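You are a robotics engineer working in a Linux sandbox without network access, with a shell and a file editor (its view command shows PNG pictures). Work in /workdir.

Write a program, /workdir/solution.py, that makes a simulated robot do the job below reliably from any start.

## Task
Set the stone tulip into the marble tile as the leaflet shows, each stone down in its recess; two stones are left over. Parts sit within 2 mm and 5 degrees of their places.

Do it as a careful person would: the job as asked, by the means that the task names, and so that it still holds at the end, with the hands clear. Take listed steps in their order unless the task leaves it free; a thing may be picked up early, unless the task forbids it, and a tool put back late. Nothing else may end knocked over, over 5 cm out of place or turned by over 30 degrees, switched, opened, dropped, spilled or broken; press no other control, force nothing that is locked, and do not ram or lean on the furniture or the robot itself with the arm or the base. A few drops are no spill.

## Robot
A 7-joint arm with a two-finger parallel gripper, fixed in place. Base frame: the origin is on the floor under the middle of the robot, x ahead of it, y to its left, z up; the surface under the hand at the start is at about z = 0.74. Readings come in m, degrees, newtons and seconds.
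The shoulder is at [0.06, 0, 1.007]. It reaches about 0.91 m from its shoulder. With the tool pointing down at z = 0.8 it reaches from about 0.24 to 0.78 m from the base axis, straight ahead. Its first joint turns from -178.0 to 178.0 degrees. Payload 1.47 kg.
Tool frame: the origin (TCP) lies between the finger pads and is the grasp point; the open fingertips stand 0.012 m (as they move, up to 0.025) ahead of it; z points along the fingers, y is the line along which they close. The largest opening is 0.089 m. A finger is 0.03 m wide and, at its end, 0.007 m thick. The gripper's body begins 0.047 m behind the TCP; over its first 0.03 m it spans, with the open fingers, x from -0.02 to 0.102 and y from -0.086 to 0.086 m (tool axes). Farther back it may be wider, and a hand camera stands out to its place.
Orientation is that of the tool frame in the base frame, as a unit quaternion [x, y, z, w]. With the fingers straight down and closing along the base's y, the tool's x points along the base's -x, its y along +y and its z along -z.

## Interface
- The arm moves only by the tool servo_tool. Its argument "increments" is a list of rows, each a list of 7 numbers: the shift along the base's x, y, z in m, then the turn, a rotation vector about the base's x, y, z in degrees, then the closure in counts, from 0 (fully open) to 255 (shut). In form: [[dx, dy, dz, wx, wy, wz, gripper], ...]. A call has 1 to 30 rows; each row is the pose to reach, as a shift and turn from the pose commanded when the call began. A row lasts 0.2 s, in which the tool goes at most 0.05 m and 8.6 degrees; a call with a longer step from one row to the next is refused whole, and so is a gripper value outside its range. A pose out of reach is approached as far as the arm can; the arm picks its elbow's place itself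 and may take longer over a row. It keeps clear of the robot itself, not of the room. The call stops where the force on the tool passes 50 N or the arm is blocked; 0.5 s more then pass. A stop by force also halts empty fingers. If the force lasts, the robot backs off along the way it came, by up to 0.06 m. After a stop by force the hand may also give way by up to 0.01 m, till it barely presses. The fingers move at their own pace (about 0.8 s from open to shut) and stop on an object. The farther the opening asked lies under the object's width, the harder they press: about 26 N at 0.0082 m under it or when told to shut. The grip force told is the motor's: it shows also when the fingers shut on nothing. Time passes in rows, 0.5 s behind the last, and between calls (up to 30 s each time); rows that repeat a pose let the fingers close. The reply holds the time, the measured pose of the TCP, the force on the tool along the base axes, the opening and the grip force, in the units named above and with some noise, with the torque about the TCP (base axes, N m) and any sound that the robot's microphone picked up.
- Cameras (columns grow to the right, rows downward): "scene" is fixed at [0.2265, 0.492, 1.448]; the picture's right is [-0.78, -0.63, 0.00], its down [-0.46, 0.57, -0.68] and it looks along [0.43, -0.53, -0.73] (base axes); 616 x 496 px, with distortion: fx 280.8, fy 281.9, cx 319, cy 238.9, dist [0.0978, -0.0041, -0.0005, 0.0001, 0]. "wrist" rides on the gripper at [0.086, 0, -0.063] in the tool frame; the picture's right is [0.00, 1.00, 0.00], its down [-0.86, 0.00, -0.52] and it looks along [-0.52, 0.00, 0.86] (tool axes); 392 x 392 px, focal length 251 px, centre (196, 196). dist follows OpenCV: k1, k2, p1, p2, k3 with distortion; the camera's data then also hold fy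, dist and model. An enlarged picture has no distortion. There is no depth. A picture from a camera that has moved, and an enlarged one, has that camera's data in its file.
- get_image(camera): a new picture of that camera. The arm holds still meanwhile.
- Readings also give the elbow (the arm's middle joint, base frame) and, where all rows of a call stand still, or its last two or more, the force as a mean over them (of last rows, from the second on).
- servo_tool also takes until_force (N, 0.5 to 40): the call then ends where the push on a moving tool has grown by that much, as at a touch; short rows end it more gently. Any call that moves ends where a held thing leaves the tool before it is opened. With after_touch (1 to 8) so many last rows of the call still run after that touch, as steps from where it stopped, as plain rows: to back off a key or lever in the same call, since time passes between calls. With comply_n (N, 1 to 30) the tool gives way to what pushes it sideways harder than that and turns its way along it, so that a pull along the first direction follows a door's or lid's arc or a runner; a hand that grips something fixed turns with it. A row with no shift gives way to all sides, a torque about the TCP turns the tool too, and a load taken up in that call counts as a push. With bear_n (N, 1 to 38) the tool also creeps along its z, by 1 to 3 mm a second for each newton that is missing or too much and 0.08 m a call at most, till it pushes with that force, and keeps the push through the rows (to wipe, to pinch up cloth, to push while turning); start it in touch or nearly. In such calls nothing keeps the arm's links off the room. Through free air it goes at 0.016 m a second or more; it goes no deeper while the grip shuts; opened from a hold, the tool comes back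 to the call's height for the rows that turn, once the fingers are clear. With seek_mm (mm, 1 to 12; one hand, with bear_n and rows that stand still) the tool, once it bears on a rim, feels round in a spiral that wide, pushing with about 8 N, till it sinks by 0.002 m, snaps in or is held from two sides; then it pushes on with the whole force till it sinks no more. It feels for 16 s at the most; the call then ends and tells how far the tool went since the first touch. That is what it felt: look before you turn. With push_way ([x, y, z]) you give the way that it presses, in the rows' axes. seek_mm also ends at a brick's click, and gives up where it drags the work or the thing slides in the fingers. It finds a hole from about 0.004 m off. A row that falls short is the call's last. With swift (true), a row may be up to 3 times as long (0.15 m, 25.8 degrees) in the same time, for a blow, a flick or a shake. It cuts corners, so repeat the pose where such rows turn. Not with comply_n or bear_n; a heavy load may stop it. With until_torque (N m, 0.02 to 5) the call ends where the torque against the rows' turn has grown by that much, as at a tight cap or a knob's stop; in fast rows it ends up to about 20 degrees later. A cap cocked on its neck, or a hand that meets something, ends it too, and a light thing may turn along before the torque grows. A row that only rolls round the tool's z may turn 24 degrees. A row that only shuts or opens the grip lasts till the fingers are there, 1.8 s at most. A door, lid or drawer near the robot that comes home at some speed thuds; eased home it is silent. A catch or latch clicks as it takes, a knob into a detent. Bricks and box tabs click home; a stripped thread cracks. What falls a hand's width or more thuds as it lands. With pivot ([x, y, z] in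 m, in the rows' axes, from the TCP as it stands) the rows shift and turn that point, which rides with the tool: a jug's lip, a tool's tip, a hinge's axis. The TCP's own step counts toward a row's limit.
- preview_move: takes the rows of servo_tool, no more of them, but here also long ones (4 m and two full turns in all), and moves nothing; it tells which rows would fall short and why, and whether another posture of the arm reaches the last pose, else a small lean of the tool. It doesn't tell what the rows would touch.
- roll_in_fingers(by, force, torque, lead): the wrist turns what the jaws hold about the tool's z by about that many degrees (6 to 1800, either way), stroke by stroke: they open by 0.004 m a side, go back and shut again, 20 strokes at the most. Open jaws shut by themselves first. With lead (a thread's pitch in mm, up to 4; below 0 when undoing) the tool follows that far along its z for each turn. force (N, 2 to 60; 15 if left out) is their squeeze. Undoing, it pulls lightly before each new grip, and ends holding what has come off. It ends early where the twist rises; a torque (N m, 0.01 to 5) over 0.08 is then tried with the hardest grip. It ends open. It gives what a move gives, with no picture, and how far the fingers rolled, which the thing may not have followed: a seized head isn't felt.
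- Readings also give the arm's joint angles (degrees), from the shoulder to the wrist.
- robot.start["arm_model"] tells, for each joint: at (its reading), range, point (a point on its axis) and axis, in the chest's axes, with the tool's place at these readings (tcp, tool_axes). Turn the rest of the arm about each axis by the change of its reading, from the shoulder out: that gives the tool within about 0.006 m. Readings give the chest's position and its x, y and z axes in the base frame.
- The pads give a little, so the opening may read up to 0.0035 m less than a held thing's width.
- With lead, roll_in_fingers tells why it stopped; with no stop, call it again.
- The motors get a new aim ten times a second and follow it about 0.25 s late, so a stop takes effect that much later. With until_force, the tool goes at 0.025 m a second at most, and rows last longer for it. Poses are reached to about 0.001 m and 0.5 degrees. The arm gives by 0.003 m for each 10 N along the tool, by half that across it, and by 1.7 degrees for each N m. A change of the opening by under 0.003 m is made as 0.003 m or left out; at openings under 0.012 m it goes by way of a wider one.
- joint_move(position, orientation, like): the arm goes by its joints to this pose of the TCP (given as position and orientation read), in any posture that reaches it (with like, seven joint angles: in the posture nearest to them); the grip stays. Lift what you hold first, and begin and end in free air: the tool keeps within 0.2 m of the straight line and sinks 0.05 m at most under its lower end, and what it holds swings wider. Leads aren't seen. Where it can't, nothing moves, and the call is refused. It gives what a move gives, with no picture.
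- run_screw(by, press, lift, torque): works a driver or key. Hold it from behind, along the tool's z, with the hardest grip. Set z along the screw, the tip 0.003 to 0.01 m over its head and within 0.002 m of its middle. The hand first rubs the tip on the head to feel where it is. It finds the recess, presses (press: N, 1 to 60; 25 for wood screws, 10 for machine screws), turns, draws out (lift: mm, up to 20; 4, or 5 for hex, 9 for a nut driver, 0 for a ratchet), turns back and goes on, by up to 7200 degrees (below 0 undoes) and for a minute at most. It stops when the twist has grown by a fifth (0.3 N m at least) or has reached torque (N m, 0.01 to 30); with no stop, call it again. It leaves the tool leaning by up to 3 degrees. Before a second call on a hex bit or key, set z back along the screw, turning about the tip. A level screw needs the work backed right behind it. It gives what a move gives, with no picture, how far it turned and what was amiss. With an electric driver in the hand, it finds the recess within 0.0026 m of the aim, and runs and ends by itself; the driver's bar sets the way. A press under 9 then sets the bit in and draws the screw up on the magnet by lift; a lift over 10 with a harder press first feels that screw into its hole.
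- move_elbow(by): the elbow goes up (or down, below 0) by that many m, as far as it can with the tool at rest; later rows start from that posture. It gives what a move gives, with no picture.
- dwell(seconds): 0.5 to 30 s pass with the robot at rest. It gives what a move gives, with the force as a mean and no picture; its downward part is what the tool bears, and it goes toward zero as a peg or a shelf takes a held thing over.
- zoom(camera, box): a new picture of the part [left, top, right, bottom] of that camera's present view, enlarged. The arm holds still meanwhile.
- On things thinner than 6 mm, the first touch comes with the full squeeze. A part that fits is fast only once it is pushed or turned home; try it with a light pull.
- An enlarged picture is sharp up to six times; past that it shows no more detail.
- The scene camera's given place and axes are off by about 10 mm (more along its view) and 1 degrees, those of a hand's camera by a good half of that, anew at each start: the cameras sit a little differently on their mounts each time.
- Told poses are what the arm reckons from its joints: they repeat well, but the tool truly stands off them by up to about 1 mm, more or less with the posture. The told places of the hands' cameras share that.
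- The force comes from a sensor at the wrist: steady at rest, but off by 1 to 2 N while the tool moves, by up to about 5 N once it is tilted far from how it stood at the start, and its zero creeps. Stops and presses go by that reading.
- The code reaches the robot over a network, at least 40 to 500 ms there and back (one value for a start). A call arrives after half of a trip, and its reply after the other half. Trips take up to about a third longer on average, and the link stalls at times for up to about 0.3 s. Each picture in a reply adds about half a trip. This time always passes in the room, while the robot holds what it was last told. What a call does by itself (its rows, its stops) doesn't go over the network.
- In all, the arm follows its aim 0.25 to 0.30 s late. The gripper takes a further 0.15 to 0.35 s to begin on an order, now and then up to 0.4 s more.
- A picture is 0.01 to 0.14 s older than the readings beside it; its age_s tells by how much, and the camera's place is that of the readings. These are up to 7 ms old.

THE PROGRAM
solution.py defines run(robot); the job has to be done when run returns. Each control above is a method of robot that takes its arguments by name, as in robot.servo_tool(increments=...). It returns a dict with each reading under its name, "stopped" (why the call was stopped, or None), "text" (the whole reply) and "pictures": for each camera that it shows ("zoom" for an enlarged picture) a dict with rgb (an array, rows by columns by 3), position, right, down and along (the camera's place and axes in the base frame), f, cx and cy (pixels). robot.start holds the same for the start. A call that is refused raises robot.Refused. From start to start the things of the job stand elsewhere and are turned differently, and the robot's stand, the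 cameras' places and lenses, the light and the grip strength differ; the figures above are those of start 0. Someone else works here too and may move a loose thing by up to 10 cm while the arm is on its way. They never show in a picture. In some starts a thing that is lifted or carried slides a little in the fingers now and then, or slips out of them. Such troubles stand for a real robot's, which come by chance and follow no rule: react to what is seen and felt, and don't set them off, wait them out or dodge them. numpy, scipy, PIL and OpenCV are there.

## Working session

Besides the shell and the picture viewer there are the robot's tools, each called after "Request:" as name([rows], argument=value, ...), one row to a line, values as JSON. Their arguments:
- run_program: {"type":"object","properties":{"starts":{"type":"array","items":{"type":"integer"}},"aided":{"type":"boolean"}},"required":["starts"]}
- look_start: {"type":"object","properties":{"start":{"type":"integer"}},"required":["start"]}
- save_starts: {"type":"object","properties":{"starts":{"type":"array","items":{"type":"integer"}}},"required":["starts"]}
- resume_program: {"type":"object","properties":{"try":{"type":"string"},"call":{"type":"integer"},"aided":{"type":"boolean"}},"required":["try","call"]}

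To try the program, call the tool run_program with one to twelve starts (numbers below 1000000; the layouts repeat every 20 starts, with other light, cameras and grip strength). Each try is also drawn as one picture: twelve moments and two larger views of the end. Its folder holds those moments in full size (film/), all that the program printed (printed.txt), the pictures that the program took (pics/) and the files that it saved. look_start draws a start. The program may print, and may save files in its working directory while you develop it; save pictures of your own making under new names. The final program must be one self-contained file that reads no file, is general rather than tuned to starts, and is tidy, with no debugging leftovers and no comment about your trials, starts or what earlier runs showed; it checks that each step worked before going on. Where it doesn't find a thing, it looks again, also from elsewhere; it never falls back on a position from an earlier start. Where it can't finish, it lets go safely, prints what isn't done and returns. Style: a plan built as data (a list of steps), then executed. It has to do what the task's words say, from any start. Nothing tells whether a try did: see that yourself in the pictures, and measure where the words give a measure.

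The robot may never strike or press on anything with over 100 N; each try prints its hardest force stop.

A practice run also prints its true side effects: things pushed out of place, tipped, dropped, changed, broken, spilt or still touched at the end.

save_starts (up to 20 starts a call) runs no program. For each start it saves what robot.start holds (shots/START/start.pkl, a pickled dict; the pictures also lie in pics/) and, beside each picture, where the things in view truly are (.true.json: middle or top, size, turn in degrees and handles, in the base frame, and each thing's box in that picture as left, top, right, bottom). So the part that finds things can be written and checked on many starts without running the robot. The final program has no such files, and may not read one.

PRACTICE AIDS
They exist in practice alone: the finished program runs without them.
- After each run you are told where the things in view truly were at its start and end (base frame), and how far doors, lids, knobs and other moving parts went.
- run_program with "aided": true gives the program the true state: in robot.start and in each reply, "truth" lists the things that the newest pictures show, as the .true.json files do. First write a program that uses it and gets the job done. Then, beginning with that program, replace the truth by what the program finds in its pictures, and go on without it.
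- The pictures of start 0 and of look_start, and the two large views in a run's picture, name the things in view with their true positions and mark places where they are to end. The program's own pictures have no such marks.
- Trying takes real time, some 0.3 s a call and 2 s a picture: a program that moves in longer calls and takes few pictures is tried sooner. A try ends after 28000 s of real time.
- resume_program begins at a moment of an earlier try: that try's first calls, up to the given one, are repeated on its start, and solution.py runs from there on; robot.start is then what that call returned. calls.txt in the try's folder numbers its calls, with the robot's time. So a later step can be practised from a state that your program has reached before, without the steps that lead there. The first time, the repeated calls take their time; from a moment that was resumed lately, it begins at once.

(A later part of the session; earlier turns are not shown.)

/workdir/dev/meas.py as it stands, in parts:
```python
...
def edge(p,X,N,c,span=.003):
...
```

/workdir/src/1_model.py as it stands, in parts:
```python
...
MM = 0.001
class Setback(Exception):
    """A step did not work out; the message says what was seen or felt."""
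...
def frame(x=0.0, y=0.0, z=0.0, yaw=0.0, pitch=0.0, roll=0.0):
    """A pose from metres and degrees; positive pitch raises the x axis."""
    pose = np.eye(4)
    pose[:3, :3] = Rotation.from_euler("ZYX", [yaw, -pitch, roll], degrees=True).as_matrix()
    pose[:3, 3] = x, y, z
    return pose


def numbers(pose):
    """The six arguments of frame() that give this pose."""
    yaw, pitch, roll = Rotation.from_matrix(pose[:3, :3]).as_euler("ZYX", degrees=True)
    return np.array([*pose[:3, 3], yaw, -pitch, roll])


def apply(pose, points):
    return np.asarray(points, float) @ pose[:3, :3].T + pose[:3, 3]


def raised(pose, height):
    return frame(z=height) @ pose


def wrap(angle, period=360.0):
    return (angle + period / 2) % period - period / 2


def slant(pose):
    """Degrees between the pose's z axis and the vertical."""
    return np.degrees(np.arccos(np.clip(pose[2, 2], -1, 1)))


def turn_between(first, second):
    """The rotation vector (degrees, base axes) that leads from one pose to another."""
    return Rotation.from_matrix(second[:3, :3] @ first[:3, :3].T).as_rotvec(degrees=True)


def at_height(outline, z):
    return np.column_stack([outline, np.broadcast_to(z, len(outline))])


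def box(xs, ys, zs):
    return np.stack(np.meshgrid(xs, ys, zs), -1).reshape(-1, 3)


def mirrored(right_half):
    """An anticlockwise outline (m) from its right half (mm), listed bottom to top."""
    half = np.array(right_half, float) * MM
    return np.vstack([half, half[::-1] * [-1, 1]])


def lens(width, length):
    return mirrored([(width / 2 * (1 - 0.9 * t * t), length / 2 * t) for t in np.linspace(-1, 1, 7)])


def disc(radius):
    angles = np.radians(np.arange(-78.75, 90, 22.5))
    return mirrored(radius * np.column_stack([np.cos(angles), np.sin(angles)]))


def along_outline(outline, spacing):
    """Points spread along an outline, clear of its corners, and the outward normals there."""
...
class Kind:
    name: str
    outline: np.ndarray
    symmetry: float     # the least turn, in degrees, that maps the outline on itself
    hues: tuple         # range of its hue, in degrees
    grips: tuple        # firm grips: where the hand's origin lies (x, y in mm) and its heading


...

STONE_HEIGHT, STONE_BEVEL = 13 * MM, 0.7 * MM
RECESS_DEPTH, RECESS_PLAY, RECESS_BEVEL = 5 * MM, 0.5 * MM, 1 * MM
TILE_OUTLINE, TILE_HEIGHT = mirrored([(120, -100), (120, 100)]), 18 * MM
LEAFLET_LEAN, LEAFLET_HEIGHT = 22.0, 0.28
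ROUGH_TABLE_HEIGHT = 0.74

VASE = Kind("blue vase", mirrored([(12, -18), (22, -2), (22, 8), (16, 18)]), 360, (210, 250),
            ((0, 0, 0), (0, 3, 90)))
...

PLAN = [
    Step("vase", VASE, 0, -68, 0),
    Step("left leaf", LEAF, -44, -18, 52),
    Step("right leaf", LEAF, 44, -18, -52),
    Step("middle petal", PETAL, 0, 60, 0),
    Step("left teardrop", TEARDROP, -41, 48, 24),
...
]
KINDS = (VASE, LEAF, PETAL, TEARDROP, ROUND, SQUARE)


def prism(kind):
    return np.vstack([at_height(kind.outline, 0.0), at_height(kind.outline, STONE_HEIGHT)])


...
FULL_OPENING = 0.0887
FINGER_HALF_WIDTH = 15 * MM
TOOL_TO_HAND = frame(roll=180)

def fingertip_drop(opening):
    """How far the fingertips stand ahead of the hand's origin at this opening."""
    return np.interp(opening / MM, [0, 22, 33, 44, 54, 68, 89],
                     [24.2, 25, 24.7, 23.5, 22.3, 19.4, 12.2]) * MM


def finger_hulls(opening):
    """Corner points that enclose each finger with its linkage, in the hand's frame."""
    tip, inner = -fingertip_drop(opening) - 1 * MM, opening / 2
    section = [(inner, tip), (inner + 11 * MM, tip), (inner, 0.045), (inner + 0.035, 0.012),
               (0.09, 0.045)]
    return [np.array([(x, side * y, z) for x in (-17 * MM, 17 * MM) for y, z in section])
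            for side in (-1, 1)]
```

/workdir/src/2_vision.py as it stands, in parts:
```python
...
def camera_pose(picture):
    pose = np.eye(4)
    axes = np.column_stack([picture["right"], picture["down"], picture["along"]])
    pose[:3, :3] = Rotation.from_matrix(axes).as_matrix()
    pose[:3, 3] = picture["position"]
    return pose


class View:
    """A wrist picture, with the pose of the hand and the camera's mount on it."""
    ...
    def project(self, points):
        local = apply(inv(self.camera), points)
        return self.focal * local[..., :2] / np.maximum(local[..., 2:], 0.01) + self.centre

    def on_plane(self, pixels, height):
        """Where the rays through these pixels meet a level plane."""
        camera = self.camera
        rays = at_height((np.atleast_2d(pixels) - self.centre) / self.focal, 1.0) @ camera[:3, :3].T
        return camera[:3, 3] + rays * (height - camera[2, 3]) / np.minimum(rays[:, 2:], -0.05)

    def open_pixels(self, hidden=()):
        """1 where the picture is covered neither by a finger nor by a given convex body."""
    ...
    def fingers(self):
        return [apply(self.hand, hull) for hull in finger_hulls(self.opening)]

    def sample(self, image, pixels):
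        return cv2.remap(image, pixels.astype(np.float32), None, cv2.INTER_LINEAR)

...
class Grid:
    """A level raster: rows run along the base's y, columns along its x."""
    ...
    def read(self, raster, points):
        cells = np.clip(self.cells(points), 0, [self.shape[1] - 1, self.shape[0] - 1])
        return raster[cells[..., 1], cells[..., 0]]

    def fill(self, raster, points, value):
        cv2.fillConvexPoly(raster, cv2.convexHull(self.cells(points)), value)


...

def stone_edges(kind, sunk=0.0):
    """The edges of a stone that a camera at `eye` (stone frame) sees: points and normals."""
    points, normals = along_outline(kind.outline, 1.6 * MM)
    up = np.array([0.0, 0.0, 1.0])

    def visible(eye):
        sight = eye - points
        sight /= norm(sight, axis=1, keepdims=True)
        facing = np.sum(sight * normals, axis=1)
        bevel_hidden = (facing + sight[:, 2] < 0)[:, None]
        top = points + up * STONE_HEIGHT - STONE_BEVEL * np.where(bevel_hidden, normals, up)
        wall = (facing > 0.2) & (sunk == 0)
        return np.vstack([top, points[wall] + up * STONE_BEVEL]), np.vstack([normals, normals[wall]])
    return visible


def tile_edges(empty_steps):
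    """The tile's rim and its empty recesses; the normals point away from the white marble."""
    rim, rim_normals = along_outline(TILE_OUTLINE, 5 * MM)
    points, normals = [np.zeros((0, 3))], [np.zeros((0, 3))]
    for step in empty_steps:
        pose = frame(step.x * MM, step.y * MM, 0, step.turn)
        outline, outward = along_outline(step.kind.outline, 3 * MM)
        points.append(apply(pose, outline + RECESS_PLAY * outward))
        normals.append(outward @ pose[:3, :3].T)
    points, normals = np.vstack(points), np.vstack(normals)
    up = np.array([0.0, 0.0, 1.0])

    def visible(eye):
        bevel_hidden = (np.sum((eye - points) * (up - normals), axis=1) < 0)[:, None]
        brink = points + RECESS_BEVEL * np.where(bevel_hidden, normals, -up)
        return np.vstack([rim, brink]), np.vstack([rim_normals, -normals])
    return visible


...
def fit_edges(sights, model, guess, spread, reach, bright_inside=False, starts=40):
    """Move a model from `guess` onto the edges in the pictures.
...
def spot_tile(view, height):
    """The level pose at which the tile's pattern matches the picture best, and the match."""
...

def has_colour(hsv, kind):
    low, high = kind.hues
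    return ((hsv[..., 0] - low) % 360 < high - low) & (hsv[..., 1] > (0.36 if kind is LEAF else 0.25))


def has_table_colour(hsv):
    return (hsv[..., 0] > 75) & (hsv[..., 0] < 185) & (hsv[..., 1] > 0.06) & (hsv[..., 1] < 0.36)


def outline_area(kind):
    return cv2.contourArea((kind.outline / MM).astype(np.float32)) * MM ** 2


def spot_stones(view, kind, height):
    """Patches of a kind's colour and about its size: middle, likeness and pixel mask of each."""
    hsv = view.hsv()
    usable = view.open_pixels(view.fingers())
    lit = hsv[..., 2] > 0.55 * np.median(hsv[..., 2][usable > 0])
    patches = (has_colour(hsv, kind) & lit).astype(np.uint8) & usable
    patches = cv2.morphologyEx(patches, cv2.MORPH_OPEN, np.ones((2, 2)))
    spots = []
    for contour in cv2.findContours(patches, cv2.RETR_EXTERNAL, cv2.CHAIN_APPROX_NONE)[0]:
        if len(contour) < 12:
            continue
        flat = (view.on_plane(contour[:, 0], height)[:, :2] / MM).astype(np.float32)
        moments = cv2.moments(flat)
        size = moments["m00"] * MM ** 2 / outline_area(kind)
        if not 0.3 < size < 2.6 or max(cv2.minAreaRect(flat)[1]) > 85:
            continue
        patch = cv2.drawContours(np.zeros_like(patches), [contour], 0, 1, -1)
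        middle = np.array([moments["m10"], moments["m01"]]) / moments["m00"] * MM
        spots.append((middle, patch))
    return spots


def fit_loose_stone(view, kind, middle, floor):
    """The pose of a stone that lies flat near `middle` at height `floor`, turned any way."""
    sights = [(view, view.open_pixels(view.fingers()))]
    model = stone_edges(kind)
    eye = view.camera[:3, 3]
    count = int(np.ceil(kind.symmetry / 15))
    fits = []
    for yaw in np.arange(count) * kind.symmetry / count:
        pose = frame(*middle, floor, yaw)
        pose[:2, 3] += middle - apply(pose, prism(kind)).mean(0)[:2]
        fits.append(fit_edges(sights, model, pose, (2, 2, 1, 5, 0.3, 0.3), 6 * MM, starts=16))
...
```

```bash
cd /workdir; python - <<'E'
import re
p='src/1_model.py'; s=open(p).read()
s=s.replace("STONE_HEIGHT, STONE_BEVEL = 13 * MM, 0.7 * MM","STONE_HEIGHT, STONE_BEVEL = 13 * MM, 0.8 * MM")
a=s.index('VASE = Kind('); b=s.index('PLAN = [')
s=s[:a]+'''VASE = Kind("blue vase", mirrored([(12, -18), (22, -2), (22, 8), (16, 18)]), 360, 228,
            ((0, 0, 0), (0, 3, 90)))
LEAF = Kind("green leaf", lens(20, 58), 180, 141, ((0, 0, 90),))
PETAL = Kind("red petal", lens(24, 52), 180, 3, ((0, 0, 90),))
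TEARDROP = Kind("orange teardrop",
                mirrored([(3.7, -22), (9, -18), (11, -11), (10.1, -0.5), (6.6, 11), (1.1, 22)]),
                360, 33, ((0, -6, 90),))
ROUND = Kind("teal round", disc(12), 22.5, 174, tuple((0, 0, k * 22.5) for k in range(8)))
SQUARE = Kind("purple square", mirrored([(9, -11), (11, -9), (11, 9), (9, 11)]), 90, 278,
              ((0, 0, 0), (0, 0, 90)))
SPARE_PETAL = Kind("yellow petal", lens(24, 52), 180, 54, ())
SPARE_ROUND = Kind("black round", disc(12), 22.5, None, ())
KINDS = (VASE, LEAF, PETAL, TEARDROP, ROUND, SQUARE, SPARE_PETAL, SPARE_ROUND)

'''+s[b:]
s=s.replace("KINDS = (VASE, LEAF, PETAL, TEARDROP, ROUND, SQUARE)\n","")
s=s.replace("    hues: tuple         # range of its hue, in degrees","    hue: float          # in degrees; None for black")
a=s.index('def finger_hulls')
s=s[:a]+'''def finger_hulls(opening):
    """Convex bodies that enclose the fingers and their links, in the hand's frame."""
    tip, inner = -fingertip_drop(opening), opening / 2
    finger = [(inner, tip), (inner + 0.009, tip), (inner + 0.015, tip + 0.012), (inner + 0.015, 0.045),
              (inner, 0.045)]
    link = [(inner, 0.012), (inner + 0.028, 0.012), (0.075, 0.045), (inner, 0.045)]
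    return [np.array([(x, side * y, z) for x in (-0.016, 0.016) for y, z in section])
            for side in (-1, 1) for section in (finger, link)]


def hand_probes(opening, drop):
    """Points on the fingers, between them and on the hand's body, for clearance checks."""
    inner = opening / 2
    width = np.linspace(-FINGER_HALF_WIDTH, FINGER_HALF_WIDTH, 7)
    tips = [0, inner / 2, inner, inner + 0.004, inner + 0.0075]
    shanks = [inner, inner + 0.007, inner + 0.013]
    half = np.vstack([box(width, tips, [-drop, 0.007 - drop]),
                      box(width, shanks, np.array([0.014, 0.022, 0.03, 0.04]) - drop),
                      box(np.linspace(-0.03, 0.115, 8), [0, 0.03, 0.06, 0.09], [0.04, 0.09, 0.15])])
    return np.vstack([half, half * [1, -1, 1]])

'''
s=s.replace("TOOL_TO_HAND = frame(roll=180)","PAD_GIVE = 0.45 * MM\nTOOL_TO_HAND = frame(roll=180)")
open(p,'w').write(s)

p='src/2_vision.py'; s=open(p).read()
a=s.index('def stone_edges'); b=s.index('def tile_edges')
s=s[:a]+'''def stone_edges(kind, sunk=False, jaws=None):
    """A function that gives the edge points and normals of a stone as seen from an eye point.

    A `sunk` stone has its lower edges hidden; `jaws` is the line along which pads press on it.
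    """
    points, normals = along_outline(kind.outline, 1.6 * MM)
    up = np.array([0.0, 0.0, 1.0])
    shoulder = points + (STONE_HEIGHT - STONE_BEVEL) * up
    crown = points + STONE_HEIGHT * up - STONE_BEVEL * normals
    if jaws is not None:
        spans = points @ jaws
        covered = spans - np.clip(spans, spans.min() + PAD_GIVE, spans.max() - PAD_GIVE)
        shoulder += np.outer(np.abs(covered), up) - np.outer(covered, jaws)

    def visible(eye):
        sight = (eye - points) / norm(eye - points, axis=1, keepdims=True)
        facing = np.sum(sight * normals, axis=1)
        top = np.where((facing + sight[:, 2] < 0)[:, None], crown, shoulder)
        foot, bevel = (facing > 0.2) & (not sunk), (facing > 0.4) & (jaws is not None)
        return (np.vstack([top, points[foot] + STONE_BEVEL * up, crown[bevel]]),
                np.vstack([normals, normals[foot], normals[bevel]]))
    return visible


'''+s[b:]
a=s.index('def has_colour')
s=s[:a]+'''def has_table_colour(hsv):
    return (hsv[..., 0] > 75) & (hsv[..., 0] < 185) & (hsv[..., 1] > 0.06) & (hsv[..., 1] < 0.36)


def has_stone_colour(hsv, kind, table_value):
    hue, saturation, value = np.moveaxis(hsv, -1, 0)
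    if kind.hue is None:
        return (value < 0.5 * table_value) & (saturation < 0.3)
    vivid = (saturation > 0.42) & (value > 0.7 * table_value)
    glaring = (saturation > 0.24) & (value > 1.4 * table_value)
    return (np.abs(wrap(hue - kind.hue)) < 17) & (vivid | glaring)


@dataclass(eq=False)
class Patch:
    """Something of a stone's colour and size that lies on the table or on the tile."""
    kind: Kind
    outline: np.ndarray
    middle: np.ndarray
    floor: float
    doubt: float = 0.0      # grows as its hue and size differ from those of its kind


def spot_stones(view, kinds, floor_under):
    """The patches of these kinds in a picture; `floor_under` gives the floor's height at a place."""
    hsv = view.hsv()
    usable = view.open_pixels(view.fingers())
    table = has_table_colour(hsv) & (usable > 0)
    table_value = np.median(hsv[table, 2]) if table.mean() > 0.05 else 0.5 * np.median(hsv[..., 2])
    patches = []
    for kind in kinds:
        mask = has_stone_colour(hsv, kind, table_value).astype(np.uint8) & usable
        mask = cv2.morphologyEx(mask, cv2.MORPH_OPEN, cv2.getStructuringElement(cv2.MORPH_CROSS, (3, 3)))
        for contour in cv2.findContours(mask, cv2.RETR_EXTERNAL, cv2.CHAIN_APPROX_NONE)[0]:
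            if len(contour) < 14 or contour.min() == 0 or contour.max() == len(mask) - 1:
                continue
            hull = cv2.convexHull(contour)[:, 0]
            floor = floor_under(view.on_plane(hull.mean(0), floor_under(None) + TILE_HEIGHT)[0])
            outline = view.on_plane(hull, floor + STONE_HEIGHT - STONE_BEVEL)[:, :2]
            flat = (outline / MM).astype(np.float32)
            moments = cv2.moments(flat)
            size = moments["m00"] / cv2.contourArea((kind.outline / MM).astype(np.float32))
            if not 0.3 < size < 2.6 or max(cv2.minAreaRect(flat)[1]) > 85:
                continue
            hues = hsv[contour[:, 0, 1], contour[:, 0, 0], 0]
            off_hue = 0 if kind.hue is None else abs(np.median(wrap(hues - kind.hue)))
            middle = np.array([moments["m10"], moments["m01"]]) / moments["m00"] * MM
            patches.append(Patch(kind, outline, middle, floor, off_hue / 10 + abs(np.log(size))))
    return patches


def fit_lying_stone(view, kind, guess, reach=4 * MM, tipped=False):
    spread = (2, 2, 2, 5, 6, 6) if tipped else (2, 2, 0.4, 5, 0.2, 0.2)
    return fit_edges([(view, view.open_pixels(view.fingers()))], stone_edges(kind), guess, spread, reach)


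def fit_patch(view, patch, tipped=False):
    """The pose of the stone that makes this patch, however it is turned."""
    kind = patch.kind
    moments = cv2.moments((kind.outline / MM).astype(np.float32))
    to_origin = frame(y=-moments["m01"] / moments["m00"] * MM)
    count = int(np.ceil(kind.symmetry / 15))
    fits = [fit_lying_stone(view, kind, frame(*patch.middle, patch.floor, yaw) @ to_origin, 6 * MM, tipped)
            for yaw in np.arange(count) * kind.symmetry / count]
    return max(fits, key=lambda fit: fit.support)


def calibrated_mount(views, tiles, touched_height):
    """The camera's true mount and the tile's pose, from views of the tile and a touch on it."""
    corners = at_height(TILE_OUTLINE, 0.0)
    seen = [apply(inv(view.camera) @ tile, corners) for view, tile in zip(views, tiles)]
    x, y, z, yaw = numbers(tiles[0])[:4]

    def unpack(guess):
        shift = guess * [MM, MM, MM, 1, 1, 1, MM, MM, MM, 1]
        return views[0].mount @ frame(*shift[:6]), frame(*(shift[6:] + [x, y, z, yaw]))

    def misfit(guess):
        mount, tile = unpack(guess)
        gaps = [apply(view.hand @ mount, points) - apply(tile, corners) for view, points in zip(views, seen)]
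        touch = 0.0 if touched_height is None else 3 * (tile[2, 3] - touched_height)
        return np.r_[np.ravel(gaps) / MM, touch / MM, guess[:6] / 50]

    solution = least_squares(misfit, np.zeros(10))
    return *unpack(solution.x), np.abs(solution.fun[:-7]).max() * MM

'''
open(p,'w').write(s)
E
cat > src/3_arm.py <<'E'

# ---------------------------------------------------------------- the arm

ROW_SECONDS = 0.2
WRIST_HEIGHT, WRIST_OFFSET = 0.247, 0.076       # from the hand's origin to the wrist's middle
WRIST_RANGE = (0.24, 0.6435)                    # the wrist's distance from the shoulder
TWIST_LIMIT = 160.0                             # of the hand's heading, from straight outward


class Arm:
    """Moves the hand, works the jaws and takes pictures."""

    def __init__(self, robot):
        self.robot = robot
        self.reading = robot.start
        self.aim = self.pose
        self.closure = 0
        self.shoulder = np.add(robot.start["chest position"], robot.start["arm_model"]["point"][0])
        self.lens = robot.start["pictures"]["wrist"]
        self.told_mount = inv(self.pose) @ camera_pose(self.lens)
        self.mount = self.told_mount

    @property
    def pose(self):
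        tool = frame(*self.reading["position"])
        tool[:3, :3] = Rotation.from_quat(self.reading["orientation"]).as_matrix()
        return tool @ TOOL_TO_HAND

    @property
    def opening(self):
        return self.reading["width"]

    def bearing(self, place):
        return np.degrees(np.arctan2(place[1] - self.shoulder[1], place[0] - self.shoulder[0]))

    def distance(self, place):
        return norm(np.asarray(place)[:2] - self.shoulder[:2])

    def polar(self, distance, bearing):
        return self.shoulder[:2] + distance * frame(yaw=bearing)[:2, 0]

    def twist(self, pose):
        return wrap(np.degrees(np.arctan2(pose[1, 0], pose[0, 0])) - self.bearing(pose[:3, 3]))

    def reaches(self, pose):
        to_shoulder = (self.shoulder - pose[:3, 3]) @ pose[:3, :3] - [0, 0, WRIST_HEIGHT]
        stretch = np.hypot(norm(to_shoulder[:2]) - WRIST_OFFSET, to_shoulder[2])
        return WRIST_RANGE[0] < stretch < WRIST_RANGE[1] and abs(self.twist(pose)) < TWIST_LIMIT

    def course(self, start, goal):
        """The numbers of both poses, with headings between which the wrist can turn."""
        ends = np.array([numbers(start), numbers(goal)])
        ends[:, 3] = [self.bearing(pose[:3, 3]) + self.twist(pose) for pose in (start, goal)]
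        return ends

    def rows(self, poses):
        return [[*map(float, pose[:3, 3] - self.aim[:3, 3]), *map(float, turn_between(self.aim, pose)),
                 self.closure] for pose in poses]

    def follow(self, poses, **options):
        """Run through these poses in one call; True if the hand got to the last of them."""
        start, goal = self.aim, poses[-1]
        self.reading = self.robot.servo_tool(increments=self.rows(poses), **options)
        here = self.pose
        arrived = (not self.reading["stopped"] and norm(here[:3, 3] - goal[:3, 3]) < 2.5 * MM
                   and norm(turn_between(here, goal)) < 1.2)
        way = goal[:3, 3] - start[:3, 3]
        if arrived:
            self.aim = goal.copy()
            self.aim[:3, 3] += 0.1 * (here[:3, 3] - goal[:3, 3])
        elif "until_force" in options and norm(turn_between(here, goal)) < 0.6:
            share = (here[:3, 3] - start[:3, 3]) @ way / (way @ way)
            self.aim = frame(*way * (share - 1)) @ goal
        else:
            self.aim = here
        return arrived

    def glide(self, goal, speed=0.2):
        """Go through free air, starting and stopping softly."""
        for _ in range(2):
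            start, end = self.course(self.aim, goal)
            change = end - start
            count = 1.5 * max(norm(change[:3]) / (speed * ROW_SECONDS), np.abs(change[3:]).sum() / 8.2, 1)
            legs = int(np.ceil(count / 28))
            time = np.linspace(0, 1, int(np.ceil(count / legs)) + 1)[1:]
            eased = np.r_[time * time * (3 - 2 * time), 1]
            if all(self.follow([frame(*start + change * (leg + share) / legs) for share in eased])
                   for leg in range(legs)):
                return
            if self.reading["stopped"]:
                raise Setback(f"the move was {self.reading['stopped']}")
        raise Setback("the arm fell short of its goal")

    def feel(self, goal, force, step=1.5 * MM):
        """Creep to the goal; True if the hand got there without meeting that force."""
        start, end = self.course(self.aim, goal)
        count = int(np.clip(norm(end[:3] - start[:3]) / step, 2, 29))
        shares = np.r_[np.linspace(0, 1, count + 1)[1:], 1]
        return self.follow([frame(*start + (end - start) * share) for share in shares], until_force=force)

    def seek(self, force, radius):
        """Bear down and feel round for a hole."""
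        self.reading = self.robot.servo_tool(increments=self.rows([self.aim] * 10), bear_n=force,
                                             seek_mm=radius / MM, push_way=[0, 0, -1])
        self.aim = self.pose

    def set_jaws(self, opening):
        closure = int(round(255 * np.clip(1 - opening / FULL_OPENING, 0, 1)))
        if closure != self.closure:
            self.closure = closure
            self.follow([self.aim] * 5)

    def unwind(self, goal):
        """Take the plain elbow-up posture at this pose, from which every heading is in reach."""
        tool = goal @ TOOL_TO_HAND
        like = [self.bearing(goal[:3, 3]), 10, 0, 110, 0, 60, -self.twist(goal)]
        try:
            self.reading = self.robot.joint_move(
                position=tool[:3, 3].tolist(), orientation=Rotation.from_matrix(tool[:3, :3]).as_quat().tolist(),
                like=[float(angle) for angle in like])
            self.aim = goal if norm(self.pose[:3, 3] - goal[:3, 3]) < 2.5 * MM else self.pose
        except self.robot.Refused:
            self.glide(goal)

    def look(self, target=None, size=None):
        """A wrist picture; with a target, enlarged so that it spans about `size` there."""
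        if target is None:
            picture = self.robot.get_image(camera="wrist")["pictures"]["wrist"]
        else:
            whole = View(self.lens, self.pose, self.mount, self.opening)
            full = len(whole.rgb)
            depth = apply(inv(whole.camera), target)[2]
            side = int(np.clip(size / depth * whole.focal, full / 5, full))
            left, top = (int(v) for v in np.clip(whole.project(target) - side / 2, 0, full - side))
            reply = self.robot.zoom(camera="wrist", box=[left, top, left + side, top + side])
            picture = reply["pictures"]["zoom"]
        return View(picture, camera_pose(picture) @ inv(self.told_mount), self.mount, self.opening)

E
cat > src/4_table.py <<'E'

# ---------------------------------------------------------------- what lies on the table

class Table:
    """The map of the work surface: tile, loose stones, leaflet and free room."""

    grid = Grid((0.0, -0.8), (1.3, 1.8), 2 * MM)

    def __init__(self):
        self.height = ROUGH_TABLE_HEIGHT
        self.tile = None
        self.filled = []
        self.patches = []
        self.bare = np.zeros(self.grid.shape, bool)
        self.leaflet = np.zeros(self.grid.shape, np.float32)

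    @property
    def empty(self):
        return [step for step in PLAN if step not in self.filled]

    def on_tile(self, points, margin=0.0):
        local = apply(inv(self.tile), points)[..., :2]
        return np.all(np.abs(local) < TILE_OUTLINE.max(0) + margin, axis=-1)

    def floor_under(self, point):
        return self.height + (TILE_HEIGHT if point is not None and self.on_tile(point) else 0.0)

    def is_set(self, patch):
        return any(step.kind is patch.kind and norm(step.seat(self.tile)[:2, 3] - patch.middle) < 12 * MM
                   for step in self.filled)

    def chart(self, views):
        """Draw the map anew from pictures that cover the table."""
        points = self.grid.points(self.height)
        seen, bare, paper = (np.zeros(self.grid.shape, np.float32) for _ in range(3))
        for view in views:
            hsv, usable = view.hsv(), view.open_pixels(view.fingers()) > 0
            table = has_table_colour(hsv) & usable
            table_value = np.median(hsv[table, 2]) if table.any() else 1.0
            white = (hsv[..., 2] > 1.25 * table_value) & (hsv[..., 1] < 0.25) & (hsv[..., 0] < 90) & usable
            pixels = view.project(points)
            for total, mask in ((seen, usable), (bare, table & (hsv[..., 2] > 0.5 * table_value)), (paper, white)):
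                total += view.sample(mask.astype(np.float32), pixels)
        self.bare = bare > 0.5 * seen + 0.1
        self.chart_leaflet((paper > 0.5 * seen + 0.1) & ~self.on_tile(points, 0.03), points)

        found = [patch for view in views for patch in spot_stones(view, KINDS, self.floor_under)]
        self.patches = []
        for patch in sorted(found, key=lambda patch: patch.doubt):
            known = any(other.kind is patch.kind and norm(other.middle - patch.middle) < 0.018
                        for other in self.patches)
            if not known and self.may_be_loose(patch):
                self.patches.append(patch)

    def chart_leaflet(self, paper, points):
        """The leaflet stands on the longest edge of its white area that faces the robot."""
        paper = cv2.morphologyEx(paper.astype(np.uint8), cv2.MORPH_OPEN, np.ones((5, 5)))
        paper = cv2.morphologyEx(paper, cv2.MORPH_CLOSE, np.ones((9, 9)))
        contours = cv2.findContours(paper, cv2.RETR_EXTERNAL, cv2.CHAIN_APPROX_SIMPLE)[0]
        edges = []
        for contour in contours:
            corners = self.grid.place(cv2.approxPolyDP(cv2.convexHull(contour), 3, True)[:, 0])
            for start, end in zip(corners, np.roll(corners, -1, axis=0)):
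                length = norm(end - start)
                if length > 0.2 and start[1] - end[1] > 0.8 * length:
                    edges.append((norm(start + end), start, end))
        if edges:
            _, start, end = min(edges, key=lambda edge: edge[0])
            along = (end - start) / norm(end - start)
            sideways = (points[..., :2] - (start + end) / 2) @ along
            behind = (points[..., :2] - start) @ [-along[1], along[0]] + 5 * MM
            rise = np.clip(behind / np.tan(np.radians(LEAFLET_LEAN)), 0, LEAFLET_HEIGHT)
            self.leaflet = np.where(np.abs(sideways) < norm(end - start) / 2 + 0.03, rise, 0).astype(np.float32)

    def may_be_loose(self, patch):
        """Stones lie on the tile or on bare table, which the leaflet's drawings and pots do not."""
        if self.on_tile([*patch.middle, patch.floor], 5 * MM):
            return patch.kind.hue is not None and not self.is_set(patch)
        ring = np.vstack([patch.middle + disc(radius) for radius in (30, 38)])
        return self.grid.read(self.bare, ring).mean() > 0.4

    def forget(self, place):
        self.patches = [patch for patch in self.patches if norm(patch.middle - place[:2]) > 0.015]

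    def note(self, kind, pose):
        outline = apply(pose, at_height(kind.outline, 0.0))[:, :2]
        self.patches.append(Patch(kind, outline, outline.mean(0), self.floor_under(pose[:3, 3])))

    def relief(self, without=None):
        """The height of whatever stands on each cell, leaving out the stone at `without`."""
        bodies = [(apply(self.tile, at_height(TILE_OUTLINE, 0.0)), TILE_HEIGHT)]
        bodies += [(apply(step.seat(self.tile), prism(step.kind)), TILE_HEIGHT - RECESS_DEPTH + STONE_HEIGHT)
                   for step in self.filled]
        bodies += [(patch.outline, patch.floor - self.height + STONE_HEIGHT) for patch in self.patches
                   if without is None or norm(patch.middle - without[:2]) > 0.015]
        relief = np.zeros(self.grid.shape, np.float32)
        for outline, height in sorted(bodies, key=lambda body: body[1]):
            self.grid.fill(relief, outline, float(height))
        return np.maximum(cv2.dilate(relief, np.ones((3, 3))), self.leaflet) + self.height

    def is_clear(self, relief, pose, probes):
        points = apply(pose, probes)
        return bool(np.all(points[:, 2] > self.grid.read(relief, points)))

    def free_spots(self, near, arm):
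        """Places of bare table within easy reach, with room around them, nearest first."""
        taken = (self.relief() > self.height + MM) | ~self.bare
        room = cv2.distanceTransform((~taken).astype(np.uint8), cv2.DIST_L2, 3) * self.grid.cell
        spots = [arm.polar(distance, bearing) for distance in np.arange(0.36, 0.66, 0.02)
                 for bearing in range(-60, 80, 3)]
        spots = [spot for spot in spots if self.grid.read(room, spot) > 0.06]
        return sorted(spots, key=lambda spot: norm(spot - near[:2]))

E
cat > src/5_job.py <<'E'

# ---------------------------------------------------------------- choosing grips

CARRY_HEIGHT = 40 * MM      # of a carried stone over the table
JAW_ROOM = 5 * MM           # between each open jaw and the stone
GOOD_FIT = 0.55


@dataclass
class Grip:
    hand: np.ndarray        # the hand's pose in the stone's frame
    width: float            # of the stone between the jaws
    cost: float

    @property
    def opening(self):
        return self.width + 2 * JAW_ROOM


def make_grip(kind, place, heading, pitch, tip_height, cost):
    """Fingers beside `place` (stone frame), their lowest corner `tip_height` over its underside."""
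    spans = (kind.outline - place) @ frame(yaw=heading)[:2, 1]
    drop = fingertip_drop(min(np.ptp(kind.outline, axis=0)))
    tilt = frame(pitch=pitch)
    corner = apply(tilt, [-FINGER_HALF_WIDTH, 0, -drop])
    contact = apply(tilt, [-FINGER_HALF_WIDTH * min(1, pitch / 30), 0, -drop])
    shift = frame(-contact[0], (spans.max() + spans.min()) / 2, tip_height - corner[2])
    return Grip(frame(*place, 0, heading) @ shift @ tilt, np.ptp(spans), cost)


def setting_grips(kind):
    """Upright or nearly upright grips on a stone's upper half, with which it can be set."""
    return [make_grip(kind, np.array([x, y]) * MM, heading + flip, pitch, RECESS_DEPTH + 0.8 * MM, pitch)
            for x, y, heading in kind.grips for flip in (0, 180) for pitch in (0, 4, 8, 12, 16)]


def fetching_grips(kind):
    """Deep grips at any heading and lean, good enough to bring a stone to a better place."""
    grips = []
    for heading in range(0, 360, 5):
        askew, place = min((abs(wrap(heading - firm, 180)), (x, y)) for x, y, firm in kind.grips)
        if len(kind.grips) == 1 and askew > 52:
            askew, place = 15 + 90 - askew, (0, 0)
        grips += [make_grip(kind, np.array(place) * MM + short * frame(yaw=heading + 180)[:2, 0], heading, pitch,
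                            2.5 * MM, askew + pitch / 2 + 2 * short / MM)
                  for pitch in (0, 10, 20, 25, 30, 35, 40, 45, 50) for short in (0, 5 * MM)]
    return sorted(grips, key=lambda grip: grip.cost)


def equal_turns(kind):
    return [frame(yaw=yaw) for yaw in np.arange(0, 360, kind.symmetry)]


# ---------------------------------------------------------------- the job

class Inlay:
    """Carries out the plan, checking each step and starting it over after a setback."""

    def __init__(self, robot):
        self.arm = Arm(robot)
        self.table = Table()
        self.kind = None        # of the stone in the jaws
        self.held = None        # its pose in the hand's frame

    # -- getting about

    def can_stand(self, relief, pose, opening, rise=0.05):
        """Whether the hand can come straight down to this pose."""
        return (self.arm.reaches(pose) and self.arm.reaches(raised(pose, rise))
                and self.table.is_clear(relief, pose, hand_probes(opening, fingertip_drop(opening))))

    def travel(self, goal):
        """Rise clear of everything, go over to the goal, and turn nearer in where that is needed."""
        arm, table = self.arm, self.table
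        probes = hand_probes(arm.opening, fingertip_drop(arm.opening))
        if self.held is not None:
            probes = np.vstack([probes, apply(self.held, prism(self.kind))])
        speed = 0.2 if self.held is None else 0.12
        lack = table.height + CARRY_HEIGHT - apply(arm.aim, probes)[:, 2].min()
        if lack > 3 * MM:
            arm.glide(raised(arm.aim, lack), speed / 2)

        def drawn_in(pose):
            place = arm.polar(np.clip(arm.distance(pose[:3, 3]), 0.42, 0.58), arm.bearing(pose[:3, 3]))
            return frame(*place - pose[:2, 3]) @ pose

        def is_open(route):
            legs = [arm.course(*ends) for ends in zip([arm.aim] + route, route)]
            poses = [frame(*start + (end - start) * share) for start, end in legs
                     for share in np.linspace(0.1, 0.9, 17)]
            return all(arm.reaches(pose) and table.is_clear(relief, pose, probes) for pose in poses)

        relief = table.relief()
        routes = [[goal], [drawn_in(goal), goal], [drawn_in(arm.aim), goal],
                  [drawn_in(arm.aim), drawn_in(goal), goal]]
        for pose in next((route for route in routes if is_open(route)), routes[-1]):
            arm.glide(pose, speed)

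    def lookouts(self, target, distance, twists):
        """Poses from which the camera sees the target aslant, so that polished stone doesn't glare."""
        relief = self.table.relief()
        for twist in twists:
            for pitch, aslant in ((0, 28), (50, -22)):
                heading = self.arm.bearing(target) + twist
                camera = apply(frame(*target, heading, -aslant), [0, 0, distance])
                pose = frame(yaw=heading, pitch=pitch)
                pose[:3, 3] = camera - apply(pose, self.arm.mount[:3, 3])
                if self.can_stand(relief, pose, FULL_OPENING, 0):
                    yield pose
                    break

    # -- getting to know the table

    def survey(self, attempt=0):
        """Look over the whole table, from other places on each new attempt, and chart it."""
        arm, table = self.arm, self.table
        distance, height, pitch = ((0.45, 0.33, 48), (0.52, 0.25, 52), (0.38, 0.27, 42))[attempt % 3]
        bearings = np.array([-28, -3, 22, 47]) if attempt == 0 else np.arange(-45, 75, 20) + 5 * (attempt % 4)
        if arm.bearing(arm.aim[:3, 3]) > 10:
            bearings = bearings[::-1]
        arm.set_jaws(FULL_OPENING)
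        poses = [frame(*arm.polar(distance, bearing), table.height + height, bearing, pitch) for bearing in bearings]
        if table.tile is not None:
            self.travel(frame(*poses[0][:3, 3], bearings[0]))
        arm.unwind(poses[0])
        views = []
        for pose in poses:
            if views:
                arm.glide(pose)
            views.append(arm.look())
        match = max((spot_tile(view, table.height + TILE_HEIGHT) for view in views), key=lambda fit: fit.support)
        if match.support < 0.45:
            raise Setback("the tile was not found")
        table.tile = match.pose
        table.chart(views)
        return views

    def fit_tile(self, view, spread, reach):
        hidden = view.fingers() + ([] if self.held is None else [apply(view.hand @ self.held, prism(self.kind))])
        fit = fit_edges([(view, view.open_pixels(hidden))], tile_edges(self.table.empty), self.table.tile,
                        spread, reach, bright_inside=True)
        if fit.support < GOOD_FIT:
            raise Setback("the tile is not where it was")
        return fit.pose

    def locate_tile(self, view, reach=4 * MM):
        spread = (reach / MM / 2, reach / MM / 2, 0.6, reach / MM / 6, 0.15, 0.15)
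        x, y, z, yaw = numbers(self.fit_tile(view, spread, reach))[:4]
        self.table.tile = frame(x, y, self.table.height + TILE_HEIGHT, yaw)
        return frame(x, y, z, yaw)

    def calibrate(self):
        """Find how the camera truly sits, from views all round the tile and one touch on it."""
        arm, table = self.arm, self.table
        views, tiles = [], []
        relief = table.relief()
        for twist, pitch in ((0, 25), (-70, 0), (-135, 10), (0, 0), (70, 15), (135, 0)):
            middle = table.tile[:3, 3]
            pose = frame(yaw=arm.bearing(middle) + twist, pitch=pitch)
            pose[:3, 3] = middle - apply(pose @ arm.mount, [0, -0.02, 0.26])
            if not self.can_stand(relief, pose, FULL_OPENING, 0):
                continue
            self.travel(pose)
            views.append(arm.look())
            table.tile = spot_tile(views[-1], table.height + TILE_HEIGHT).pose
            table.tile = self.fit_tile(views[-1], (4, 4, 4, 2, 1, 1), 10 * MM)
            tiles.append(self.fit_tile(views[-1], (4, 4, 4, 2, 2, 2), 3 * MM))
        if len(views) < 3:
            raise Setback("the tile can't be seen from enough sides")
        mount, table.tile, misfit = calibrated_mount(views, tiles, None)
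        if misfit > 2.5 * MM:
            raise Setback("the views of the tile disagree")

        arm.set_jaws(0.01)
        touch = raised(table.tile @ frame(y=3 * MM), fingertip_drop(0.01))
        touch = min((touch @ frame(yaw=yaw) for yaw in (0, 180)), key=lambda pose: abs(arm.twist(pose)))
        self.travel(raised(touch, 0.025))
        arm.glide(raised(touch, 0.008), 0.05)
        if arm.feel(raised(touch, -0.006), 3, MM):
            raise Setback("the fingers did not meet the tile")
        height = arm.pose[2, 3] - fingertip_drop(arm.opening)
        arm.mount, table.tile, _ = calibrated_mount(views, tiles, height)
        table.height = table.tile[2, 3] - TILE_HEIGHT

    # -- taking and putting down stones

    def examine(self, patch):
        """The exact pose of the stone behind a patch, or None if no such stone lies there."""
        target = np.r_[patch.middle, patch.floor + STONE_HEIGHT]
        for pose, _ in zip(self.lookouts(target, 0.2, (0, 50, -50, 100, -100)), range(2)):
            self.arm.set_jaws(FULL_OPENING)
            self.travel(pose)
            view = self.arm.look(target, 0.11)
            near = [seen for seen in spot_stones(view, [patch.kind], self.table.floor_under)
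                    if norm(seen.middle - patch.middle) < 0.02]
            for seen in near:
                for tipped in (False, True):
                    fit = fit_patch(view, seen, tipped)
                    if fit.support > GOOD_FIT + 0.1 * (not tipped):
                        return fit.pose
        return None

    def find(self, step):
        seat = step.seat(self.table.tile)[:2, 3]
        patches = [patch for patch in self.table.patches if patch.kind is step.kind]
        for patch in sorted(patches, key=lambda patch: (patch.doubt > 1, norm(patch.middle - seat)))[:1]:
            stone = self.examine(patch)
            if stone is not None:
                self.table.forget(patch.middle)
                self.table.note(step.kind, stone)
                return stone
        raise Setback(f"no {step.kind.name} stone was found")

    def plan_setting(self, step, stone):
        """The best grip that both takes this stone and sets it, or None."""
        relief = self.table.relief(without=stone[:3, 3])
        seat = step.seat(self.table.tile)
        options = []
        for grip in setting_grips(step.kind):
            if not self.can_stand(relief, stone @ grip.hand, grip.opening):
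                continue
            taking = self.arm.twist(stone @ grip.hand)
            for turn in equal_turns(step.kind):
                hand = seat @ turn @ grip.hand
                if self.can_stand(relief, hand, grip.width + 6 * MM, 0.03):
                    setting = self.arm.twist(hand)
                    effort = (abs(taking) + abs(setting) + abs(taking - setting) + grip.width / MM) / 100
                    options.append((grip.cost + effort, grip, turn))
        return min(options, key=lambda option: option[0])[1:] if options else None

    def take(self, kind, stone, grip, exact=True):
        """Close the jaws on the stone; with `exact`, also measure how it sits in them."""
        arm = self.arm
        arm.set_jaws(grip.opening + 0.02)
        self.travel(raised(stone @ grip.hand, 0.045))
        fit = fit_lying_stone(arm.look(stone[:3, 3], 0.08), kind, stone, tipped=slant(stone) > 2)
        if fit.support < GOOD_FIT - 0.1:
            raise Setback(f"the {kind.name} stone is not where it was")
        stone = fit.pose
        hand = frame(*stone[:3, 3], numbers(stone)[3]) @ grip.hand
        arm.set_jaws(grip.opening)
        arm.glide(raised(hand, 0.018), 0.06)
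        if not arm.feel(hand, 4, 3 * MM):
            raise Setback("the fingers met something on the way down")
        arm.set_jaws(0)
        if not 0.8 * min(np.ptp(kind.outline, axis=0)) < arm.opening < grip.width + 3 * MM:
            raise Setback(f"the jaws closed to {arm.opening / MM:.0f} mm, not on the {kind.name} stone")
        self.table.forget(stone[:3, 3])
        self.kind, self.held = kind, inv(arm.pose) @ stone
        if exact:
            self.held = self.fit_held((2, 2, 0.1, 4, 0.1, 0.1))

    def fit_held(self, spread):
        view = self.arm.look(apply(self.arm.pose @ self.held, [0, 0, STONE_HEIGHT / 2]), 0.07)
        model = stone_edges(self.kind, jaws=self.held[1, :3])
        fit = fit_edges([(view, view.open_pixels())], model, view.hand @ self.held, spread, 5 * MM)
        if fit.support < GOOD_FIT:
            raise Setback(f"the {self.kind.name} stone has shifted in the jaws")
        return inv(view.hand) @ fit.pose

    def check_held(self):
        if self.arm.opening < 0.012:
            self.held = None
            raise Setback(f"the {self.kind.name} stone slipped out of the jaws")

    def let_go(self):
        self.arm.set_jaws(self.arm.opening + 7 * MM)
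        self.held = None

    def put_down(self, step):
        """Lay the held stone on bare table, where and how it can be taken for setting."""
        arm, table = self.arm, self.table
        relief = table.relief()
        hand = numbers(arm.aim)
        lowest = apply(frame(0, 0, 0, *hand[3:]) @ self.held, prism(self.kind))[:, 2].min()
        options = []
        for spot in table.free_spots(arm.aim[:3, 3], arm)[:40:4]:
            for turn in (0, 30, -30, 60, -60, 90, -90):
                pose = frame(0, 0, table.height - lowest, hand[3] + turn, *hand[4:])
                pose[:2, 3] = spot - (pose @ self.held)[:2, 3]
                if self.can_stand(relief, raised(pose, 3 * MM), arm.opening + 0.01):
                    options.append(pose)
        if not options:
            raise Setback("there is no free room on the table")
        pose = next((pose for pose in options if self.plan_setting(step, pose @ self.held)), options[0])
        self.travel(raised(pose, CARRY_HEIGHT))
        self.check_held()
        arm.glide(raised(pose, 0.02), 0.05)
        arm.feel(raised(pose, -0.005), 4, 2 * MM)
        self.check_held()
        table.note(self.kind, arm.pose @ self.held)
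        self.let_go()

    def fetch(self, step, stone):
        """Bring a stone that lies too far out, too hemmed in or tipped to a better place."""
        relief = self.table.relief(without=stone[:3, 3])
        stone = frame(*stone[:3, 3], numbers(stone)[3]) if slant(stone) < 2 else stone
        for grip in fetching_grips(step.kind):
            if self.can_stand(relief, frame(*stone[:3, 3], numbers(stone)[3]) @ grip.hand, grip.opening):
                self.take(step.kind, stone, grip, exact=False)
                self.put_down(step)
                return
        raise Setback(f"the {step.kind.name} stone can't be reached")

    # -- setting stones

    def insert(self, step, turn):
        """Bring the held stone over its recess and press it down to the bottom."""
        arm = self.arm
        self.travel(raised(step.seat(self.table.tile) @ turn @ inv(self.held),
                           CARRY_HEIGHT - TILE_HEIGHT + RECESS_DEPTH))
        for attempt in range(3):
            self.check_held()
            tile = self.locate_tile(arm.look())
            self.held = self.fit_held((2, 1, 0.1, 3, 0.1, 0.1))
            goal = step.seat(tile) @ turn @ inv(self.held)
            arm.glide(raised(goal, RECESS_DEPTH + 8 * MM), 0.05)
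            arm.feel(raised(goal, -4 * MM), 12, MM)
            self.check_held()
            if arm.pose[2, 3] - goal[2, 3] > 2 * MM and attempt:
                arm.seek(10, 4 * MM)
            if arm.pose[2, 3] - goal[2, 3] < 2 * MM:
                self.let_go()
                return
            arm.glide(raised(goal, RECESS_DEPTH + 15 * MM), 0.05)
        raise Setback(f"the {step.name} does not go into its recess")

    def is_down(self, view, step, tile):
        seat = step.seat(tile)
        fit = fit_edges([(view, view.open_pixels(view.fingers()))], stone_edges(step.kind, sunk=True), seat,
                        (1.5, 1.5, 0.05, 2, 0.05, 0.05), 4 * MM)
        off = numbers(inv(seat) @ fit.pose)
        return fit.support > GOOD_FIT - 0.1 and norm(off[:2]) < 1.5 * MM and (abs(off[3]) < 4 or step.kind is ROUND)

    def set_stone(self, step):
        for _ in range(3):
            stone = self.find(step)
            plan = self.plan_setting(step, stone) if slant(stone) < 2 else None
            if plan:
                break
            self.fetch(step, stone)
        else:
            raise Setback(f"no grip serves to set the {step.name}")
        grip, turn = plan
        self.take(step.kind, stone, grip)
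        self.insert(step, turn)
        self.arm.glide(raised(self.arm.aim, 0.04), 0.08)
        view = self.arm.look(apply(step.seat(self.table.tile), [0, 0, STONE_HEIGHT]), 0.08)
        if not self.is_down(view, step, self.table.tile):
            raise Setback(f"the {step.name} is not down in its recess")
        self.table.filled.append(step)

    def inspect(self):
        """Look at the tile from two sides, and reopen any step whose stone is not down."""
        table = self.table
        self.arm.set_jaws(FULL_OPENING)
        for twists in ((80, 50, 110, 20), (-80, -50, -110, -20)):
            for pose, _ in zip(self.lookouts(table.tile[:3, 3], 0.27, twists), range(1)):
                self.travel(pose)
                tile = self.locate_tile(self.arm.look(), 6 * MM)
                view = self.arm.look(tile[:3, 3], 0.26)
                table.filled = [step for step in table.filled if self.is_down(view, step, tile)]

    # -- the whole

    def recover(self, step, attempt):
        """After a setback: empty the hand, then get a fresh view of everything."""
        if self.held is not None and self.arm.opening > 0.012:
            self.put_down(step)
        self.let_go()
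        self.arm.glide(raised(self.arm.aim, 0.03), 0.08)
        self.survey(attempt)
        for pose, _ in zip(self.lookouts(self.table.tile[:3, 3], 0.27, (0, 50, -50)), range(1)):
            self.travel(pose)
            self.locate_tile(self.arm.look(), 9 * MM)

    def persist(self, action, step=None, attempts=5):
        for attempt in range(attempts):
            try:
                if attempt and step:
                    self.recover(step, attempt - 1)
                action(attempt)
                return True
            except (Setback, self.arm.robot.Refused) as setback:
                print(f"Setback: {setback}.")
        return False

    def prepare(self, attempt):
        views = self.survey(attempt)
        self.calibrate()
        for view in views:
            view.mount = self.arm.mount
        self.table.chart(views)

    def run(self):
        if self.persist(self.prepare):
            for step in PLAN:
                self.persist(lambda _: self.set_stone(step), step)
            self.persist(lambda _: self.inspect(), PLAN[0])
        missing = [step.name for step in self.table.empty]
        print(f"Not done: {', '.join(missing)}." if missing else "All ten stones are down in their recesses.")


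def run(robot):
    Inlay(robot).run()
E
cat > dev/debug.py <<'E'


# ======== development tracing (not part of the final program) ========
import pickle as _pk, time as _tm, traceback as _tb
np.set_printoptions(precision=2, suppress=True, linewidth=200)
_LOG = []; _S = {}
def _sh(T): return (numbers(T) * [1e3, 1e3, 1e3, 1, 1, 1]).round(2)
def _p(*a): print(f"[{_S['job'].arm.reading['t']:6.1f}]", *a)
def _wrap(owner, name, after=None, before=None):
    f = getattr(owner, name) if not isinstance(owner, dict) else owner[name]
    def g(*a, **k):
        if before: before(*a, **k)
        r = f(*a, **k)
        if after: after(r, *a, **k)
        return r
    if isinstance(owner, dict): owner[name] = g
    else: setattr(owner, name, g)
def _look(v, arm, *a, **k):
    j = _S['job']; v.n = len(_LOG)
    _LOG.append(dict(jpg=cv2.imencode('.png', v.rgb.astype(np.uint8))[1], f=v.focal, c=v.centre, hand=v.hand, mount=v.mount, opening=v.opening,
                     who=[x.name for x in _tb.extract_stack()][-3], held=j.held, kind=j.kind and j.kind.name, tile=j.table.tile, t=arm.reading['t'],
                     filled=[s.name for s in j.table.filled], height=j.table.height, fits=[]))
_wrap(Arm, 'look', _look)
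def _fit(r, sights, model, guess, *a, **k):
    v = sights[0][0]; who = [x.name for x in _tb.extract_stack()]
    pts = v.project(apply(r.pose, model(apply(inv(r.pose), v.camera[:3, 3]))[0]))
    _LOG[v.n]['fits'].append(dict(pose=r.pose, guess=guess, support=r.support, pts=pts.astype(np.float32), patch='fit_patch' in who))
    if 'fit_patch' not in who and 'calibrate' not in who:
        w = [x for x in who if x in ('take', 'insert', 'inspect', 'recover', 'is_down', 'fit_held', 'fit_tile')]
        if 'inspect' in w and 'is_down' in w and r.support > .6 and norm(_sh(inv(guess) @ r.pose)[:2]) < 0.9: return
        _p(f' pic{v.n}', '/'.join(w), 'd', _sh(inv(guess) @ r.pose), 'sup %.2f' % r.support, ('held %s' % _sh(inv(v.hand) @ r.pose)) if 'fit_held' in w else '')
_wrap(globals(), 'fit_edges', _fit)
_wrap(globals(), 'fit_patch', lambda r, v, p, t=False: _p(f' pic{v.n} patch', p.kind.name, _sh(r.pose), 'sup %.2f' % r.support, t))
_wrap(globals(), 'calibrated_mount', lambda r, v, t, h: _p('calib', len(v), _sh(inv(v[0].mount) @ r[0]), _sh(r[1]), 'misfit %.2f' % (r[2] * 1e3), h))
def _follow(ok, arm, poses, **k):
    r = arm.reading
    if not ok: _p('  stop', (r['stopped'] or 'SHORT')[:70], 'err', ((arm.pose - poses[-1])[:3, 3] * 1e3).round(1), 'F', r['ft_force'], 'w', r['width'], '' if 'until_force' in k else r['joint angles'])
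    if 'sound' in r['text'] or 'heard' in r['text']: _p('  SOUND', [l for l in r['text'].split('\n') if 'sound' in l or 'heard' in l])
_wrap(Arm, 'follow', _follow)
_wrap(Arm, 'seek', lambda r, arm, *a: _p('  SEEK', arm.reading['text'].split('\n')[-1][:200], arm.reading['position']))
_wrap(Arm, 'unwind', lambda r, arm, *a: _p('  unwind', arm.reading['joint angles'], arm.reading['stopped']))
_wrap(Table, 'chart', lambda r, t, v: _p('chart', ' '.join(f"{p.kind.name[:3]}({p.middle[0]:.3f},{p.middle[1]:.3f};{p.doubt:.1f})" for p in t.patches), 'leaflet', t.leaflet.max()))
_wrap(Inlay, 'set_stone', before=lambda j, s: _p('STEP', s.name))
_wrap(Inlay, 'take', lambda r, j, k, st, g, **kw: _p(' took w', j.arm.opening, 'of %.4f' % g.width, 'grip', _sh(g.hand), 'cost %.1f' % g.cost, 'r %.3f' % j.arm.distance(st[:3, 3]), 'q', j.arm.reading['joint angles']))
_wrap(Inlay, 'fetch', before=lambda j, s, st: _p(' FETCH r %.3f' % j.arm.distance(st[:3, 3])))
_run = run
def run(robot):
    job = _S['job'] = Inlay(robot)
    try:
        job.run()
    finally:
        _pk.dump(_LOG, open('log.pkl', 'wb'))
        if job.table.tile is not None: print('TILE', _sh(job.table.tile), 'pictures', len(_LOG), 'cpu %.0f' % _tm.process_time())
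        print('.\n' * 0 + ' ' * 2600)
E
cat > mk.sh <<'E'
#!/bin/bash
cd /workdir
cat src/[0-8]*.py > solution.py
[ "$1" = final ] || cat dev/debug.py >> solution.py
python -c "import solution" && wc -l solution.py
E
chmod +x mk.sh; ./mk.sh
```

```text
1217 solution.py
```

Request:
run_program(starts=[0])

```text
start 0: the program ran to its end; ended at 698 s after 371 calls; force stops 0; side effects: none; picture: runs/006_start0/film.png
truly, at the start (base frame, m): marble tile middle [0.625, 0.242, 0.749], turned -87.0 degrees; blue vase stone middle [0.45, 0.326, 0.746], turned 45.0 degrees; green leaf stone middle [0.622, 0.026, 0.746], turned 75.0 degrees; green leaf stone middle [0.624, 0.572, 0.746], turned -146.0 degrees; red petal stone middle [0.734, -0.088, 0.746], turned -20.0 degrees; orange teardrop stone middle [0.731, 0.431, 0.747], turned 129.0 degrees; orange teardrop stone middle [0.413, 0.019, 0.747], turned -14.0 degrees; teal round stone middle [0.681, -0.039, 0.746], turned 118.0 degrees; teal round stone middle [0.576, 0.498, 0.746], turned -105.0 degrees; purple square stone middle [0.556, 0.444, 0.746], turned 82.0 degrees; purple square stone middle [0.574, -0.028, 0.746], turned 172.0 degrees; black round stone middle [0.625, -0.03, 0.746], turned -90.0 degrees
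truly, at the end (base frame, m): marble tile middle [0.625, 0.242, 0.749], turned -87.0 degrees; blue vase stone middle [0.558, 0.239, 0.759], turned -88.0 degrees; green leaf stone middle [0.605, 0.285, 0.759], turned 145.0 degrees; green leaf stone middle [0.609, 0.198, 0.759], turned -139.0 degrees; red petal stone middle [0.685, 0.245, 0.759], turned -88.0 degrees; orange teardrop stone middle [0.672, 0.285, 0.76], turned -63.0 degrees; orange teardrop stone middle [0.675, 0.203, 0.76], turned -111.0 degrees; teal round stone middle [0.675, 0.153, 0.759], turned 138.0 degrees; teal round stone middle [0.667, 0.335, 0.759], turned -132.0 degrees; purple square stone middle [0.557, 0.323, 0.759], turned 47.0 degrees; purple square stone middle [0.565, 0.155, 0.759], turned -132.0 degrees; black round stone middle [0.625, -0.03, 0.746], turned -90.0 degrees; leaflet middle [0.946, 0.321, 0.873], turned -98.0 degrees; yellow petal stone middle [0.72, 0.53, 0.746], turned -75.0 degrees
```

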